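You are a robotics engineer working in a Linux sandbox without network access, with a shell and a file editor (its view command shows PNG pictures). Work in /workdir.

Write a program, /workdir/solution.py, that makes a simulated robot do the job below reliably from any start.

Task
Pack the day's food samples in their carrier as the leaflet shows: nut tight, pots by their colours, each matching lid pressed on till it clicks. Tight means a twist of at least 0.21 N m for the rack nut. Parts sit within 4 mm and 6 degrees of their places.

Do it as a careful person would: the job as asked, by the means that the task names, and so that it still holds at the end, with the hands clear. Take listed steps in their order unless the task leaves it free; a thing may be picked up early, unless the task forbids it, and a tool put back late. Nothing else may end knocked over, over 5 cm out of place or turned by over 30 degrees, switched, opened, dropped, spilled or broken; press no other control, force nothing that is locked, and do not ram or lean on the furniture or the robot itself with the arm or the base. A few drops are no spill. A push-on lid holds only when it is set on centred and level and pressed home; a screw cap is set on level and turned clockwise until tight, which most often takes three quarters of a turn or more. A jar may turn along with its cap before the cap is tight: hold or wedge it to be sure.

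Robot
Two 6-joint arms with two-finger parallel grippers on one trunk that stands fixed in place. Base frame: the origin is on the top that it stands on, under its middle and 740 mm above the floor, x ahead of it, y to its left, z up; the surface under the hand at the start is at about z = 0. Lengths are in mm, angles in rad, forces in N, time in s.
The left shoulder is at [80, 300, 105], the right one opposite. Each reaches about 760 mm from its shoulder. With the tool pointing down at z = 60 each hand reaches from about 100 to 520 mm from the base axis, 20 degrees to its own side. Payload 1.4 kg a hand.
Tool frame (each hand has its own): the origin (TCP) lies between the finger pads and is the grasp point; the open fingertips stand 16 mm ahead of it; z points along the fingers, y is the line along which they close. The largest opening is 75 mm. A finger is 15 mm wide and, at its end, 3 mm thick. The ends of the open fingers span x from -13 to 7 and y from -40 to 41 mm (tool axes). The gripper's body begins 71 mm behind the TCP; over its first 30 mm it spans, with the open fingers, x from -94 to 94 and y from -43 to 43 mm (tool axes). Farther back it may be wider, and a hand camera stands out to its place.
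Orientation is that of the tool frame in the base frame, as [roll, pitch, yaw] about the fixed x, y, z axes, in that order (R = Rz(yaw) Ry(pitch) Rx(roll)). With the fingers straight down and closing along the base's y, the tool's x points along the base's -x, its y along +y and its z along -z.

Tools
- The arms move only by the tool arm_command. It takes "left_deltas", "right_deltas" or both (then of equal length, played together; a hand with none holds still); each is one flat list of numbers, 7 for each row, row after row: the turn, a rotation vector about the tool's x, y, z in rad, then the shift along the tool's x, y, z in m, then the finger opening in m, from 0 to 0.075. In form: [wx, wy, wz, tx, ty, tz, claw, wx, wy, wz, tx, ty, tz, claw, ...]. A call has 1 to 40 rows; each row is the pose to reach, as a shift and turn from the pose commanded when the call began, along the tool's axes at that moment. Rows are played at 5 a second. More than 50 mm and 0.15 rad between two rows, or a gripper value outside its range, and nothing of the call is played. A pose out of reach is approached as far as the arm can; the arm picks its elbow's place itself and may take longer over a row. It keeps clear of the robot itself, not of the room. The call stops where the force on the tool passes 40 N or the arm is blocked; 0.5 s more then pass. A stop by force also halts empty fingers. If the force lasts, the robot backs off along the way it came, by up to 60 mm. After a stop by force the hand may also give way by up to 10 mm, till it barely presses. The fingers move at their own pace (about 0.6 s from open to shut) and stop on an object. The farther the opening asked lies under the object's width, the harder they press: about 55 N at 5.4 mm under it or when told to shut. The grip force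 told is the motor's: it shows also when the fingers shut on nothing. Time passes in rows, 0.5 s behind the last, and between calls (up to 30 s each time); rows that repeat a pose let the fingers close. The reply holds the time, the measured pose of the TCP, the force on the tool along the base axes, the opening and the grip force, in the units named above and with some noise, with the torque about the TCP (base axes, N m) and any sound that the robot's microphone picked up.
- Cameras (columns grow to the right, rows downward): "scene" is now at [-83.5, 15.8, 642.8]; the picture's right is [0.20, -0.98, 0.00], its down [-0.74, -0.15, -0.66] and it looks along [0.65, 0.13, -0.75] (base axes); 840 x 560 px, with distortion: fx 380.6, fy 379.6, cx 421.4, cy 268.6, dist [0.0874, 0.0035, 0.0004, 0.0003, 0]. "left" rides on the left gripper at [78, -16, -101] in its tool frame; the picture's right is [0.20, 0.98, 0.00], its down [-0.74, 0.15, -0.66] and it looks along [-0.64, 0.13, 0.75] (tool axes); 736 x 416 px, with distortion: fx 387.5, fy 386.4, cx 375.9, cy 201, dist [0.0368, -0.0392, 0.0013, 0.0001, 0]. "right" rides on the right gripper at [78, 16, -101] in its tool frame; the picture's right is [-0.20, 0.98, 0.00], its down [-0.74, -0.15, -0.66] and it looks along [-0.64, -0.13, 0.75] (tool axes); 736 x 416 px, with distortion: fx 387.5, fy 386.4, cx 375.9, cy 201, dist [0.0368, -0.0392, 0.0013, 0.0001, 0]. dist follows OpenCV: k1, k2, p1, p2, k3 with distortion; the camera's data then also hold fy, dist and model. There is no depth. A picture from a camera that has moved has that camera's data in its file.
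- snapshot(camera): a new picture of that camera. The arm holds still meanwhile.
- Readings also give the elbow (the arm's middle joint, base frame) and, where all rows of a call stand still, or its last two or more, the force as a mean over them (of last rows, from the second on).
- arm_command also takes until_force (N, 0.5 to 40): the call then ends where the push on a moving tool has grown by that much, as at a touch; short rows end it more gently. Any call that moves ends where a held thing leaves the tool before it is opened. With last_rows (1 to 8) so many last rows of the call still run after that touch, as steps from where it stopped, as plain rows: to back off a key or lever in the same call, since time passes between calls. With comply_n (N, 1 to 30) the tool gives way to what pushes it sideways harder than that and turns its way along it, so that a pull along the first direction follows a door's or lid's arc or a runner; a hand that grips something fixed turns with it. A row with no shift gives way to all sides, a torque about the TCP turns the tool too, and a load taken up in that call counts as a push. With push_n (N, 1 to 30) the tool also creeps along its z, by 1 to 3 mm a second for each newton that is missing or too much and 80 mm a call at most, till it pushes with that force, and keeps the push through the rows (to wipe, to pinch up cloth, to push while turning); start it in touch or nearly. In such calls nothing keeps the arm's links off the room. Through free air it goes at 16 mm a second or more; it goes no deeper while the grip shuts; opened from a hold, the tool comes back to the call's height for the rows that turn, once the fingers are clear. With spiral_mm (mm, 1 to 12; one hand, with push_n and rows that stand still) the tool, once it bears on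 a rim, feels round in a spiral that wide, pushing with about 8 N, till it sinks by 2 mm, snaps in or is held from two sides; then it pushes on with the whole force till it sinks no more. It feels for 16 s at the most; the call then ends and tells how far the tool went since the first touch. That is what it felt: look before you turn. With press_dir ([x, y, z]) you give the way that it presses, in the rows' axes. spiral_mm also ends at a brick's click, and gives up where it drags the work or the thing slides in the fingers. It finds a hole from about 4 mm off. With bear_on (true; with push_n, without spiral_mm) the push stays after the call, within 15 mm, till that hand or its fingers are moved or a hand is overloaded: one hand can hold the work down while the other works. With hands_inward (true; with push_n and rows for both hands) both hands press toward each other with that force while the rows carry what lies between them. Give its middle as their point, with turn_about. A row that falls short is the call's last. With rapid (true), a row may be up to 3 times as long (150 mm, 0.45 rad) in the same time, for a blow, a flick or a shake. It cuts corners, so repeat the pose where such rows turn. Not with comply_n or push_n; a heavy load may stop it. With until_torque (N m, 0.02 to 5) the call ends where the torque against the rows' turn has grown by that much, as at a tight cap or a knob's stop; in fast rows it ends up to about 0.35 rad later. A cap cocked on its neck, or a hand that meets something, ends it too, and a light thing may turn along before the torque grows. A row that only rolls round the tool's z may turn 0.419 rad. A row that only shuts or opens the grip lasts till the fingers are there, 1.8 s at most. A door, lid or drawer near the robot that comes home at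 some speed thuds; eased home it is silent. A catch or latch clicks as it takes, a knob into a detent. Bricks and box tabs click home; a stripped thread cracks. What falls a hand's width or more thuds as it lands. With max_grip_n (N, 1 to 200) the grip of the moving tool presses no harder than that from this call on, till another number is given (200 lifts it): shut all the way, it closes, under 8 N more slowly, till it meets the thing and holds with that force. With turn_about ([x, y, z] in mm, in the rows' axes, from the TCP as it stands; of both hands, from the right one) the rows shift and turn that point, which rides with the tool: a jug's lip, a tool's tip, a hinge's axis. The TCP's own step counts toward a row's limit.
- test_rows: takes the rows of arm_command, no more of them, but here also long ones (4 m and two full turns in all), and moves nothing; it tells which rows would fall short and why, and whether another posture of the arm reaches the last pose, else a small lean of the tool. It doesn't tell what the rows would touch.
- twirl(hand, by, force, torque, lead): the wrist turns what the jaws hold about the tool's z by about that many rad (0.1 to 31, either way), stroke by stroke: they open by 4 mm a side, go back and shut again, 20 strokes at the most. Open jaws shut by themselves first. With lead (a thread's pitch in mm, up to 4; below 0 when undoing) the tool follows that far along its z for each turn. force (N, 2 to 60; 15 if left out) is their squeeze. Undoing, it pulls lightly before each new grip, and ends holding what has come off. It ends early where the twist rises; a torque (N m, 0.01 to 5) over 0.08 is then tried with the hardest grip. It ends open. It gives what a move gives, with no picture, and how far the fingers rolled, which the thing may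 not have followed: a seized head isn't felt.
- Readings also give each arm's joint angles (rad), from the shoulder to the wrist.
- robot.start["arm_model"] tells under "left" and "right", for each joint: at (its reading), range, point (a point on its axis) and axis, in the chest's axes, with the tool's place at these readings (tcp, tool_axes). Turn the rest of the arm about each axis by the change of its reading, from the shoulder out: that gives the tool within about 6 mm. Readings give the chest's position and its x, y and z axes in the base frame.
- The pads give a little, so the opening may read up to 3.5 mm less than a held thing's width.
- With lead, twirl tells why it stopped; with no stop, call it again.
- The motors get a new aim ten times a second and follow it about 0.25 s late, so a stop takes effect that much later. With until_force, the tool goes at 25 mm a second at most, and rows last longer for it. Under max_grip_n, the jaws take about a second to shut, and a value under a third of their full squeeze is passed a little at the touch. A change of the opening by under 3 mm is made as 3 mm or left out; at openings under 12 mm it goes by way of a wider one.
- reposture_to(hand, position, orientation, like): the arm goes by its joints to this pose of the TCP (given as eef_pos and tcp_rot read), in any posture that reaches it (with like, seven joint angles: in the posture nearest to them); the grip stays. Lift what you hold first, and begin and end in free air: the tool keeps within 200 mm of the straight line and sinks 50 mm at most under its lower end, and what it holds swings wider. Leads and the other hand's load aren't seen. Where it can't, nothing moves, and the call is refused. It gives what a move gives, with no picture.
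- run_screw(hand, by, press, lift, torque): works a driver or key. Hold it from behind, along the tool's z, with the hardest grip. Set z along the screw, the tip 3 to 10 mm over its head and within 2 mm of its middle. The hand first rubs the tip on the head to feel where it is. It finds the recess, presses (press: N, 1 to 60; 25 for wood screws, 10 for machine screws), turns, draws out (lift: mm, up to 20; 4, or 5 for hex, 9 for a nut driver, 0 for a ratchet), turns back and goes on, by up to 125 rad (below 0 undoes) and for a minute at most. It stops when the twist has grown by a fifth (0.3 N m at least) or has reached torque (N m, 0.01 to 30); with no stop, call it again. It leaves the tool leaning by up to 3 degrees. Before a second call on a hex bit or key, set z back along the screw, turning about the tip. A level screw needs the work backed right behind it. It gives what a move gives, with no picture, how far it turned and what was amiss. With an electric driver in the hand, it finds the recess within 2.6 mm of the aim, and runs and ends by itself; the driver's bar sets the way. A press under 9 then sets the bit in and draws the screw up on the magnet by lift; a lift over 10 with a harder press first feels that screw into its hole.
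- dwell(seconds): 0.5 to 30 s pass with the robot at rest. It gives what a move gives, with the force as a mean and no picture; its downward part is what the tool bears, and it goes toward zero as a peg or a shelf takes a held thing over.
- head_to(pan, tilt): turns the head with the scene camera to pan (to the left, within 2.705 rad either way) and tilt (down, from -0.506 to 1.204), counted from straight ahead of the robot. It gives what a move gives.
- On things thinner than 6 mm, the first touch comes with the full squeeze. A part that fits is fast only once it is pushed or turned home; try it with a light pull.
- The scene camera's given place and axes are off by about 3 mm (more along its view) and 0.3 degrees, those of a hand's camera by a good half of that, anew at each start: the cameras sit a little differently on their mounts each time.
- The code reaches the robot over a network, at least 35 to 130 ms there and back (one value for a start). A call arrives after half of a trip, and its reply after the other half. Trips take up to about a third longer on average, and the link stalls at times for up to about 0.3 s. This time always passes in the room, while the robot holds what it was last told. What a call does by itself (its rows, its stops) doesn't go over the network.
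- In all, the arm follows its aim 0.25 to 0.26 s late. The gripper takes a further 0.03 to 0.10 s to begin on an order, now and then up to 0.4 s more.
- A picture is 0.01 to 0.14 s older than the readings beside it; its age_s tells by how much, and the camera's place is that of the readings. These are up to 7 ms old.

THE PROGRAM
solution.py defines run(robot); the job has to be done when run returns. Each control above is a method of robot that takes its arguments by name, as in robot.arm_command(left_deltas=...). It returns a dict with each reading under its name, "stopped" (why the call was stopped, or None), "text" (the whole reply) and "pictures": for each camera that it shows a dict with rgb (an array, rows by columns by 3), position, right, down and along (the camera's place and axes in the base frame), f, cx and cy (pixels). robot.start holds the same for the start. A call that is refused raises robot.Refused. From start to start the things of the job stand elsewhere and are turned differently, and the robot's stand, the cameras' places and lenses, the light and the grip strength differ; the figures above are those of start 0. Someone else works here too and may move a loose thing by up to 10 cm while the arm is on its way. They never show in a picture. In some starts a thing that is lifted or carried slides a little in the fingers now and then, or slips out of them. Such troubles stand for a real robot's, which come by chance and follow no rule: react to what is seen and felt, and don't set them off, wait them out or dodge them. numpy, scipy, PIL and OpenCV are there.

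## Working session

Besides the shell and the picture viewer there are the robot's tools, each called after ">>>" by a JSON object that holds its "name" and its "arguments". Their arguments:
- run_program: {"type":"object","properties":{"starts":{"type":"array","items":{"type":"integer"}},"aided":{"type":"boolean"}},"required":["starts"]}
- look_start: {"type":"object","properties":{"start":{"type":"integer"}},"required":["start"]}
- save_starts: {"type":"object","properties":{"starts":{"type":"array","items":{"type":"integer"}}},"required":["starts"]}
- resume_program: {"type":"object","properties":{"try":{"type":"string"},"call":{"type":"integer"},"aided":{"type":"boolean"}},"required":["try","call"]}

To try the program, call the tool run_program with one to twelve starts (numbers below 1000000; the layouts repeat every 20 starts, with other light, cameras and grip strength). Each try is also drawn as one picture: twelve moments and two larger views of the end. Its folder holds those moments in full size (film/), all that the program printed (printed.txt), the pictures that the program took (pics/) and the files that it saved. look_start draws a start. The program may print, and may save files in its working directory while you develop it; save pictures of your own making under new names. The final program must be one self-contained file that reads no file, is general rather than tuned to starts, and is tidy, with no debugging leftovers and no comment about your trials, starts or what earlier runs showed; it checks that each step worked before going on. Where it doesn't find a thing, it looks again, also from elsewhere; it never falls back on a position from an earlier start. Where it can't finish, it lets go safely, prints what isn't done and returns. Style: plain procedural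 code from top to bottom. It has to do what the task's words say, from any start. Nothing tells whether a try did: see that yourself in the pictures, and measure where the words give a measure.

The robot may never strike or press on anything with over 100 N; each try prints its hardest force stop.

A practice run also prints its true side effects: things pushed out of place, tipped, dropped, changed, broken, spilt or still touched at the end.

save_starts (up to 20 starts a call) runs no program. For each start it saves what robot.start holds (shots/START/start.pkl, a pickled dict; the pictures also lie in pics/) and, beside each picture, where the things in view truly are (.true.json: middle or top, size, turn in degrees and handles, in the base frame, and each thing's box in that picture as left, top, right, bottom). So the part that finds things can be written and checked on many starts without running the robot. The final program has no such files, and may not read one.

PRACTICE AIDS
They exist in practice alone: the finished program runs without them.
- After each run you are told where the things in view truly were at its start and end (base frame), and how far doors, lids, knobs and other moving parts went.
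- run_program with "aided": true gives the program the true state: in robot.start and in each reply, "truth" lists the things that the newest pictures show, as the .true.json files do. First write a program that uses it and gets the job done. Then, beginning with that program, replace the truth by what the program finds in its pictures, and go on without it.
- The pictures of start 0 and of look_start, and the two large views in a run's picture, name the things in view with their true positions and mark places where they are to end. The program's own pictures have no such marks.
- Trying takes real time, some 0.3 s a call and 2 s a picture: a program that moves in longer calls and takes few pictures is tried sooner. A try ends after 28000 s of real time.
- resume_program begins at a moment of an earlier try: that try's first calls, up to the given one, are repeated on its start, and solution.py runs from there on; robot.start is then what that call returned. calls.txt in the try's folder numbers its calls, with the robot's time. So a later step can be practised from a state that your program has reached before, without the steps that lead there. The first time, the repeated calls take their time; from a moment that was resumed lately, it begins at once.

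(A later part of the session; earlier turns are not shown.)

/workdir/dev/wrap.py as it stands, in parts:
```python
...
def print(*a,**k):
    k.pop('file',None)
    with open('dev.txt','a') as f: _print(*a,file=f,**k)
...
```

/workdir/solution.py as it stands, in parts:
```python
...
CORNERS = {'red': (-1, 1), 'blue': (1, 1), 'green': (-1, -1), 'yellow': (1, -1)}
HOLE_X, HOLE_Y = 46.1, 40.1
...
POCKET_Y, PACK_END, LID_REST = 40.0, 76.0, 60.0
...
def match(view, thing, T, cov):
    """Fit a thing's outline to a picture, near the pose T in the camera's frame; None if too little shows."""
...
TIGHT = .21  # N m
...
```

View /workdir/runs/064_start4011/film/05_325s.png

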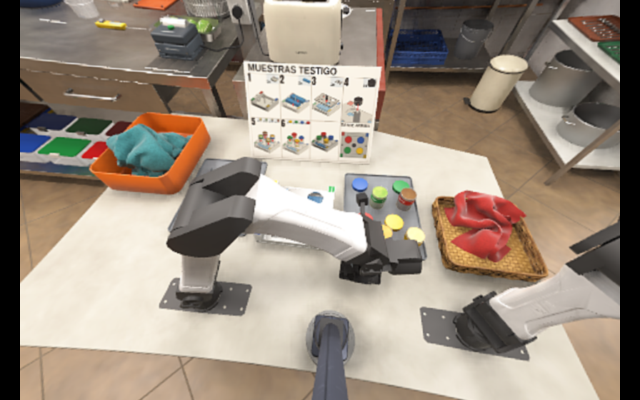

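```bash
cd /workdir; python3 - <<'E'
from PIL import Image
d='runs/064_start4011/pics/'
ims=[Image.open(d+n).convert('RGB') for n in ('111_left.png','112_scene.png','124_scene.png','144_left.png')]
W=Image.new('RGB',(1472,416+490))
W.paste(ims[0],(0,0)); W.paste(ims[3],(736,0))
for i,im in enumerate(ims[1:3]):
    W.paste(im.crop((260,150,560,350)).resize((735,490),Image.LANCZOS),(736*i,416))
W.save('/tmp/chk4011.png')
E
sed -n '1696,1727p;1826,1882p' solution.py
```

```text
def press_home(arm):
    """Press the held lid on, ever harder, till it is heard to click."""
    lid, q, point = arm.held, arm.q.copy(), where(arm.held)[:3, 3]
    try:
        for force in range(12, 37, 4):
            if press(arm, q, point, force)[arm.name + '_force'][2] > 30 or world.snaps > arm.plan.snaps:
                break
    except Setback as setback:
        print(setback)
    press(arm, q, point, 0)
    lid.clicked = world.snaps > arm.plan.snaps
    return lid.clicked


def thread_takes(arm):
    """Turn the held nut a little and pull lightly; tells whether the stud holds it."""
    nut = where(arm.held)
    turns = pose(turn=np.outer(np.arange(0, -16, -5) * DEG, UP))
    drive(arm, joint_path(arm, raised(nut @ turns @ inv(nut) @ where(arm), -3)))
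    height = where(arm)[2, 3]
    shift_up(arm, 12)
    return where(arm)[2, 3] < height + 5


def goes_home(arm, seat, planned):
    """One try at seating the held thing.  A nut that seems too high may be on its thread for all that."""
    down = set_down(arm, seat, planned)
    if on_pot(seat):
        return down and press_home(arm)
    return down or (arm.held is world.nut and seat.parent is world.carrier and thread_takes(arm))


def resists(twists):
    """Whether the latest twists lie well over TIGHT beyond the wrist's friction; they dip where the fingers slip."""
    friction = np.median(twists[:-4][:12]) if len(twists) > 8 else .1
    return len(twists) > 1 and np.mean(sorted(twists[-4:])[-2:]) - friction > TIGHT + .12


def tighten():
    """Turn the nut down, stroke by stroke, till it resists."""
    nut, hold = world.nut, HOLDS['nut']
    arm, lean, headings = plan_strokes()

    def aim(heading=headings[0]):
        return tool_pose(apply(where(world.carrier), [NUT_GRIP])[0], heading, lean)

    def check():
        watch_carrier(arm.camera)

    park(other_arm(arm))
    arm.opening = hold.opening
    travel(arm, raised(aim(), 32 + RUN_UP))
    check()
    rehearse(arm, aim, 32, 32, 3, check)
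    come_down(arm, aim(), 32, 0)
    for _ in range(int(9 * 2 * np.pi / np.ptp(headings)) + 1):
        set_fingers(arm, 0, 45)
        if abs(arm.width - hold.width) > 3:
            raise Setback('the fingers missed the nut')
        parts = 1 if nut.T[2, 3] > TUBE_TOP + 1.6 else len(headings) // 3
        for part in np.array_split(headings[1:], parts):
            nut.twists.append(drive(arm, joint_path(arm, aim(part)))[arm.name + '_ft_torque'][2])
            if resists(nut.twists):
                break
        play(arm, [arm.q + arm.trim])
        set_fingers(arm, hold.opening)
        nut.T[2, 3] = max(nut.T[2, 3] - THREAD_PITCH * (headings[0] - part[-1]) / (2 * np.pi), TUBE_TOP)
        loosen(nut, spread((0, 0, .3), 0))
        loosen(world.carrier, spread((1, 1, 0), (0, 0, 1)))
        if resists(nut.twists):
            shift_up(arm, 40)
            check()
            nut.tight = nut.T[2, 3] < TUBE_TOP + 2.5
            return
        drive(arm, joint_path(arm, aim(headings[::-1])))
        check()
    raise Setback('the nut keeps turning')


# ---------------------------------------------------------------------------------------- the job

def sits(thing, seat):
    """Whether a thing is on a seat, well within the 4 mm and 6 degrees that are allowed."""
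    T = inv(seat.T) @ relate(thing, seat.parent)[0]
    turn = wrap(yaw_of(T), SYMMETRY[thing.kind]) if thing.kind in SYMMETRY else 0
    return (thing.found and thing.parent is seat.parent and (thing.kind != 'lid' or thing.clicked)
            and norm(T[:2, 3]) < 3.5 and (T[2, 3] < 3.5 or thing is world.nut) and np.hypot(tilt_of(T), turn) < 5 * DEG)
```

View /tmp/chk4011.png

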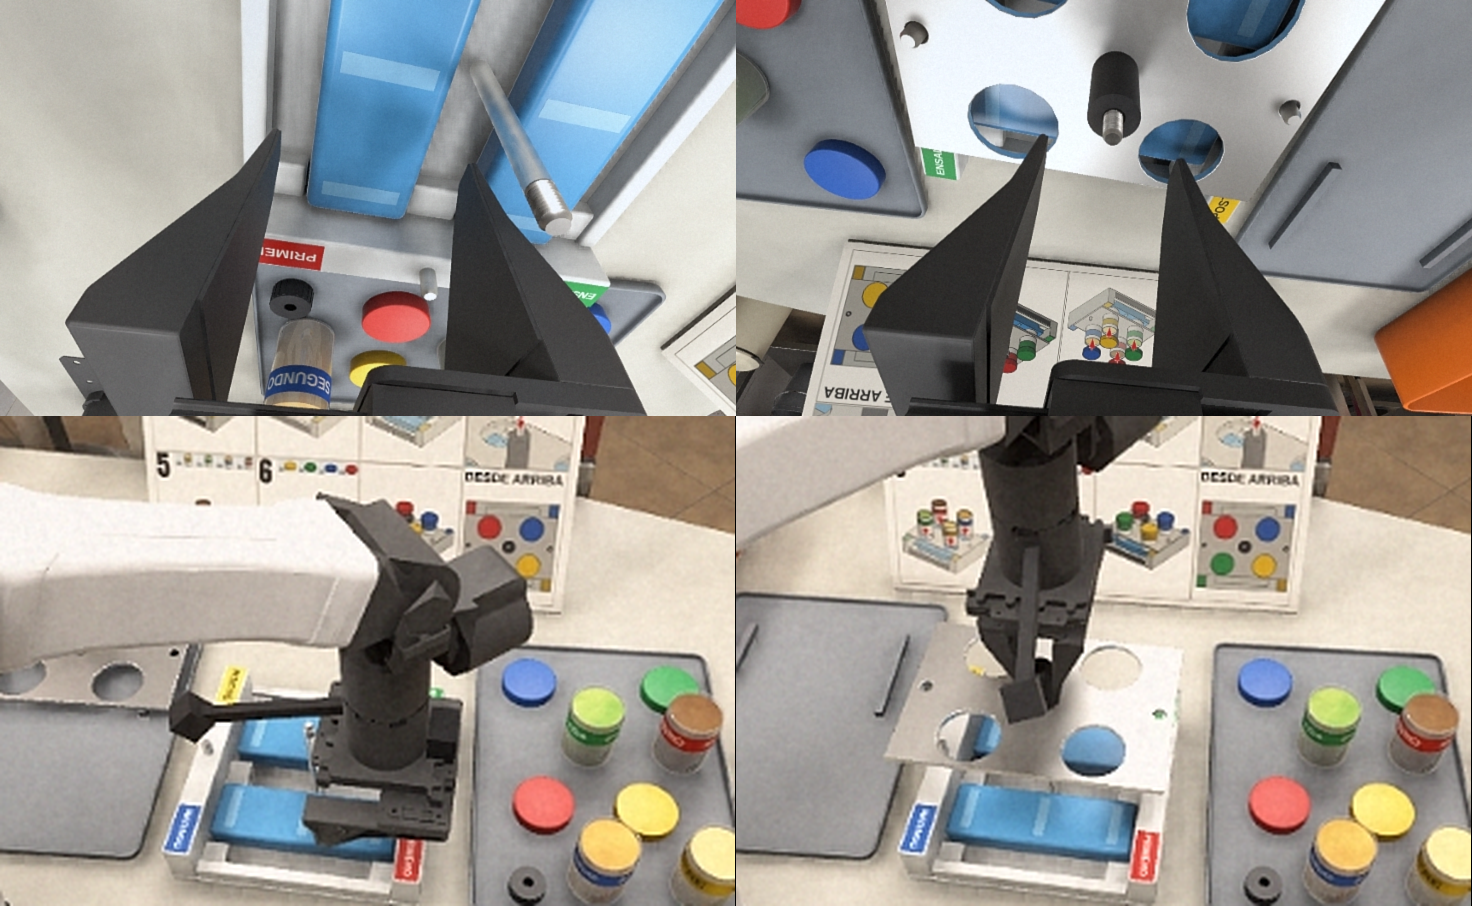

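```bash
cd /workdir; python3 - <<'E'
import numpy as np
D={4000:((282,60,-82),(315,111),(329,21),(236,100),(249,8),(321,65),(241,56)),
4001:((278,32,-84),(314,83),(324,-10),(234,74),(245,-17),(239,26),(319,36)),
4002:((364,102,-3),(319,145),(411,139),(314,63),(407,59),(362,61),(367,141)),
4003:((235,13,0),(189,54),(281,53),(189,-27),(281,-27),(234,-26),(234,53)),
4004:((324,18,82),(278,-22),(290,68),(358,-33),(369,57),(363,13),(285,22)),
4005:((258,10,-96),(302,53),(293,-41),(222,59),(213,-33),(297,6),(218,14)),
4006:((298,24,170),(336,-25),(246,-7),(349,54),(258,69),(306,63),(290,-17)),
4007:((338,-22,-10),(298,24),(389,8),(286,-54),(377,-70),(331,-61),(343,16)),
4008:((268,24,-102),(317,60),(298,-29),(238,76),(219,-12),(227,33),(307,15)),
4009:((276,4,-86),(312,50),(320,-40),(232,46),(240,-46),(237,0),(316,6)),
4010:((246,7,-87),(282,53),(289,-38),(204,51),(209,-42),(286,9),(207,3)),
4011:((299,122,89),(258,77),(258,168),(337,75),(340,168),(259,123))}
import re
src=open('solution.py').read()
print([l for l in src.splitlines() if re.match(r'(HOLE_X|CORNERS|POCKET_Y|TIGHT|.*HOLE_Y.* = |.*POCKET_Y.* = )',l) and not l.startswith(' ')])
for s,(c,*ps) in D.items():
    a=np.radians(c[2]);R=np.array([[np.cos(a),np.sin(a)],[-np.sin(a),np.cos(a)]])
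    print(s,[tuple(np.round(R@(np.array(p)-c[:2])).astype(int).tolist()) for p in ps])
E
cmp solution.py runs/064_start4011/solution.py && echo "solution.py is the tested file"; sed -n 1,30p solution.py
```

```text
["CORNERS = {'red': (-1, 1), 'blue': (1, 1), 'green': (-1, -1), 'yellow': (1, -1)}", 'HOLE_X, HOLE_Y = 46.1, 40.1', 'POCKET_Y, PACK_END, LID_REST = 40.0, 76.0, 60.0', 'TIGHT = .21  # N m']
4000 [(-46, 40), (45, 41), (-46, -40), (47, -40), (0, 39), (-2, -41)]
4001 [(-47, 41), (47, 41), (-46, -39), (45, -38), (2, -39), (0, 41)]
4002 [(-47, 41), (45, 39), (-48, -42), (45, -41), (0, -41), (1, 39)]
4003 [(-46, 41), (46, 40), (-46, -40), (46, -40), (-1, -39), (-1, 40)]
4004 [(-46, 40), (45, 41), (-46, -41), (45, -39), (0, -39), (-1, 39)]
4005 [(-47, 39), (47, 40), (-45, -41), (47, -40), (0, 39), (0, -40)]
4006 [(-46, 42), (46, 40), (-45, -38), (47, -37), (-1, -40), (1, 42)]
4007 [(-47, 38), (45, 38), (-46, -41), (47, -40), (0, -40), (-2, 38)]
4008 [(-45, 40), (46, 40), (-45, -40), (45, -40), (0, -42), (1, 40)]
4009 [(-43, 39), (47, 41), (-45, -41), (47, -39), (1, -39), (1, 40)]
4010 [(-44, 38), (47, 41), (-46, -40), (47, -40), (0, 40), (2, -39)]
4011 [(-46, 40), (45, 42), (-46, -39), (47, -40), (0, 40)]
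solution.py is the tested file
"""Pack the day's food samples in their carrier.

The leaflet's order is followed: two cold packs, the rack, its nut, four pots, four lids.

The arms' readings are some millimetres and degrees off, so a Kalman filter holds the pose of every
thing and camera together with the errors of both arms.  Each picture corrects it, by matching the
known outlines of the things to the edges in the picture.  Every grasp and every setting down is
aimed from a fresh picture and checked in another.

Lengths are in mm, angles in rad.  Poses are 4x4 matrices; a thing's frame is at the middle of its foot.
"""
import itertools
from types import SimpleNamespace as Record

import cv2
import numpy as np
from scipy.linalg import block_diag
from scipy.spatial import ConvexHull
from scipy.spatial.transform import Rotation

DEG = np.pi / 180
UP = np.array([0.0, 0.0, 1.0])
inv = np.linalg.inv
norm = np.linalg.norm

# All that is known of the robot and the room; set_up() fills it.
world = Record()


class Setback(Exception):
```

```bash
cd /workdir; python3 - <<'E'
from PIL import Image, ImageDraw
import glob
W=Image.new('RGB',(4*380,3*300))
for i,s in enumerate(range(4000,4012)):
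    f=sorted(glob.glob(f'runs/064_start{s}/pics/*_scene.png'))[-1]
    im=Image.open(f).convert('RGB').crop((270,150,560,379)).resize((380,300),Image.LANCZOS)
    ImageDraw.Draw(im).text((4,4),str(s),fill=(255,0,255))
    W.paste(im,(380*(i%4),300*(i//4)))
W.save('/tmp/ends.png')
E
```

```text
(no output)
```

View /tmp/ends.png

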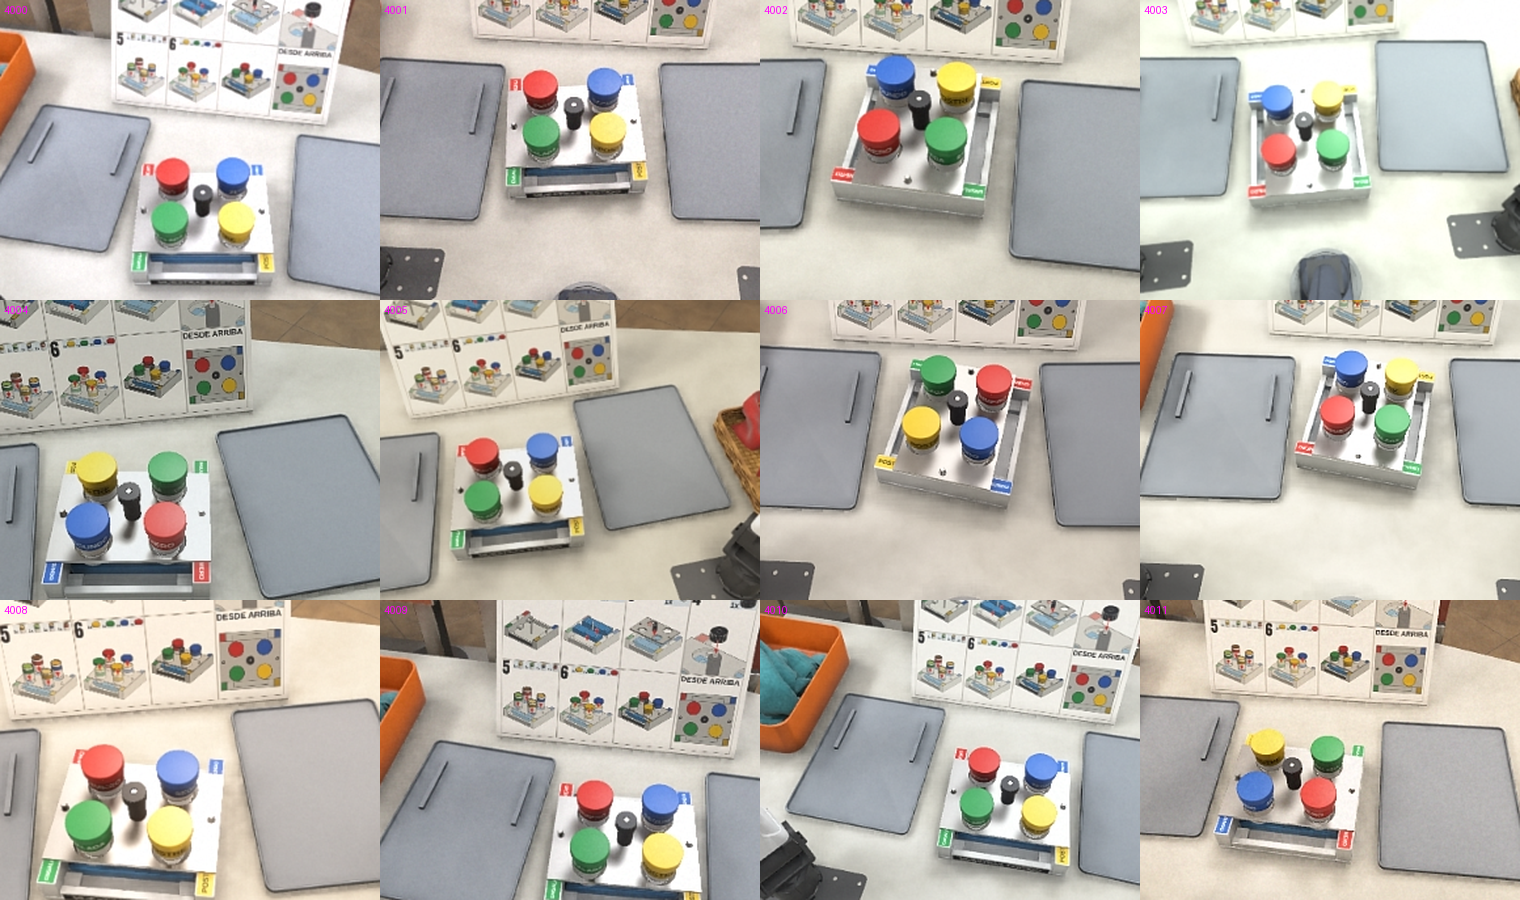

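```bash
cd /workdir; for d in runs/035_* runs/056_* runs/058_* runs/064_*; do l=$(grep -a -E "carrier is packed|Not done|Traceback|Error" $d/printed.txt | tail -1 | cut -c1-140); echo "$d: $l"; done | grep -v "The carrier is packed"; echo; for d in runs/064_*; do echo "$d: $(tr '\n' '|' < $d/printed.txt | cut -c1-220)"; done
```

```text
runs/035_start131: Not done: the nut, the pots, the lids, clearing the left hand (stopped in row 15 (left hand): the arm was blocked (hand on something outside
runs/056_start2011: 
runs/058_start2011: Not done: the lids, clearing the left hand (the blue lid did not stay)

runs/064_start4000: The carrier is packed.|
runs/064_start4001: The carrier is packed.|
runs/064_start4002: The carrier is packed.|
runs/064_start4003: the blue lid has moved|the blue lid has moved|The carrier is packed.|
runs/064_start4004: stopped in row 11 (left hand): the held thing left the tool; the commanded pose is now the measured one|the cold pack 2 slipped out|the cold pack 2 has moved|The carrier is packed.|
runs/064_start4005: The carrier is packed.|
runs/064_start4006: something is in the way|The carrier is packed.|
runs/064_start4007: the blue pot has moved|The carrier is packed.|
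runs/064_start4008: the cold pack 1 has moved|stopped in row 7 (left hand): the held thing left the tool; the commanded pose is now the measured one|the cold pack 2 slipped out|The carrier is packed.|
runs/064_start4009: The carrier is packed.|
runs/064_start4010: The carrier is packed.|
runs/064_start4011: The carrier is packed.|
```

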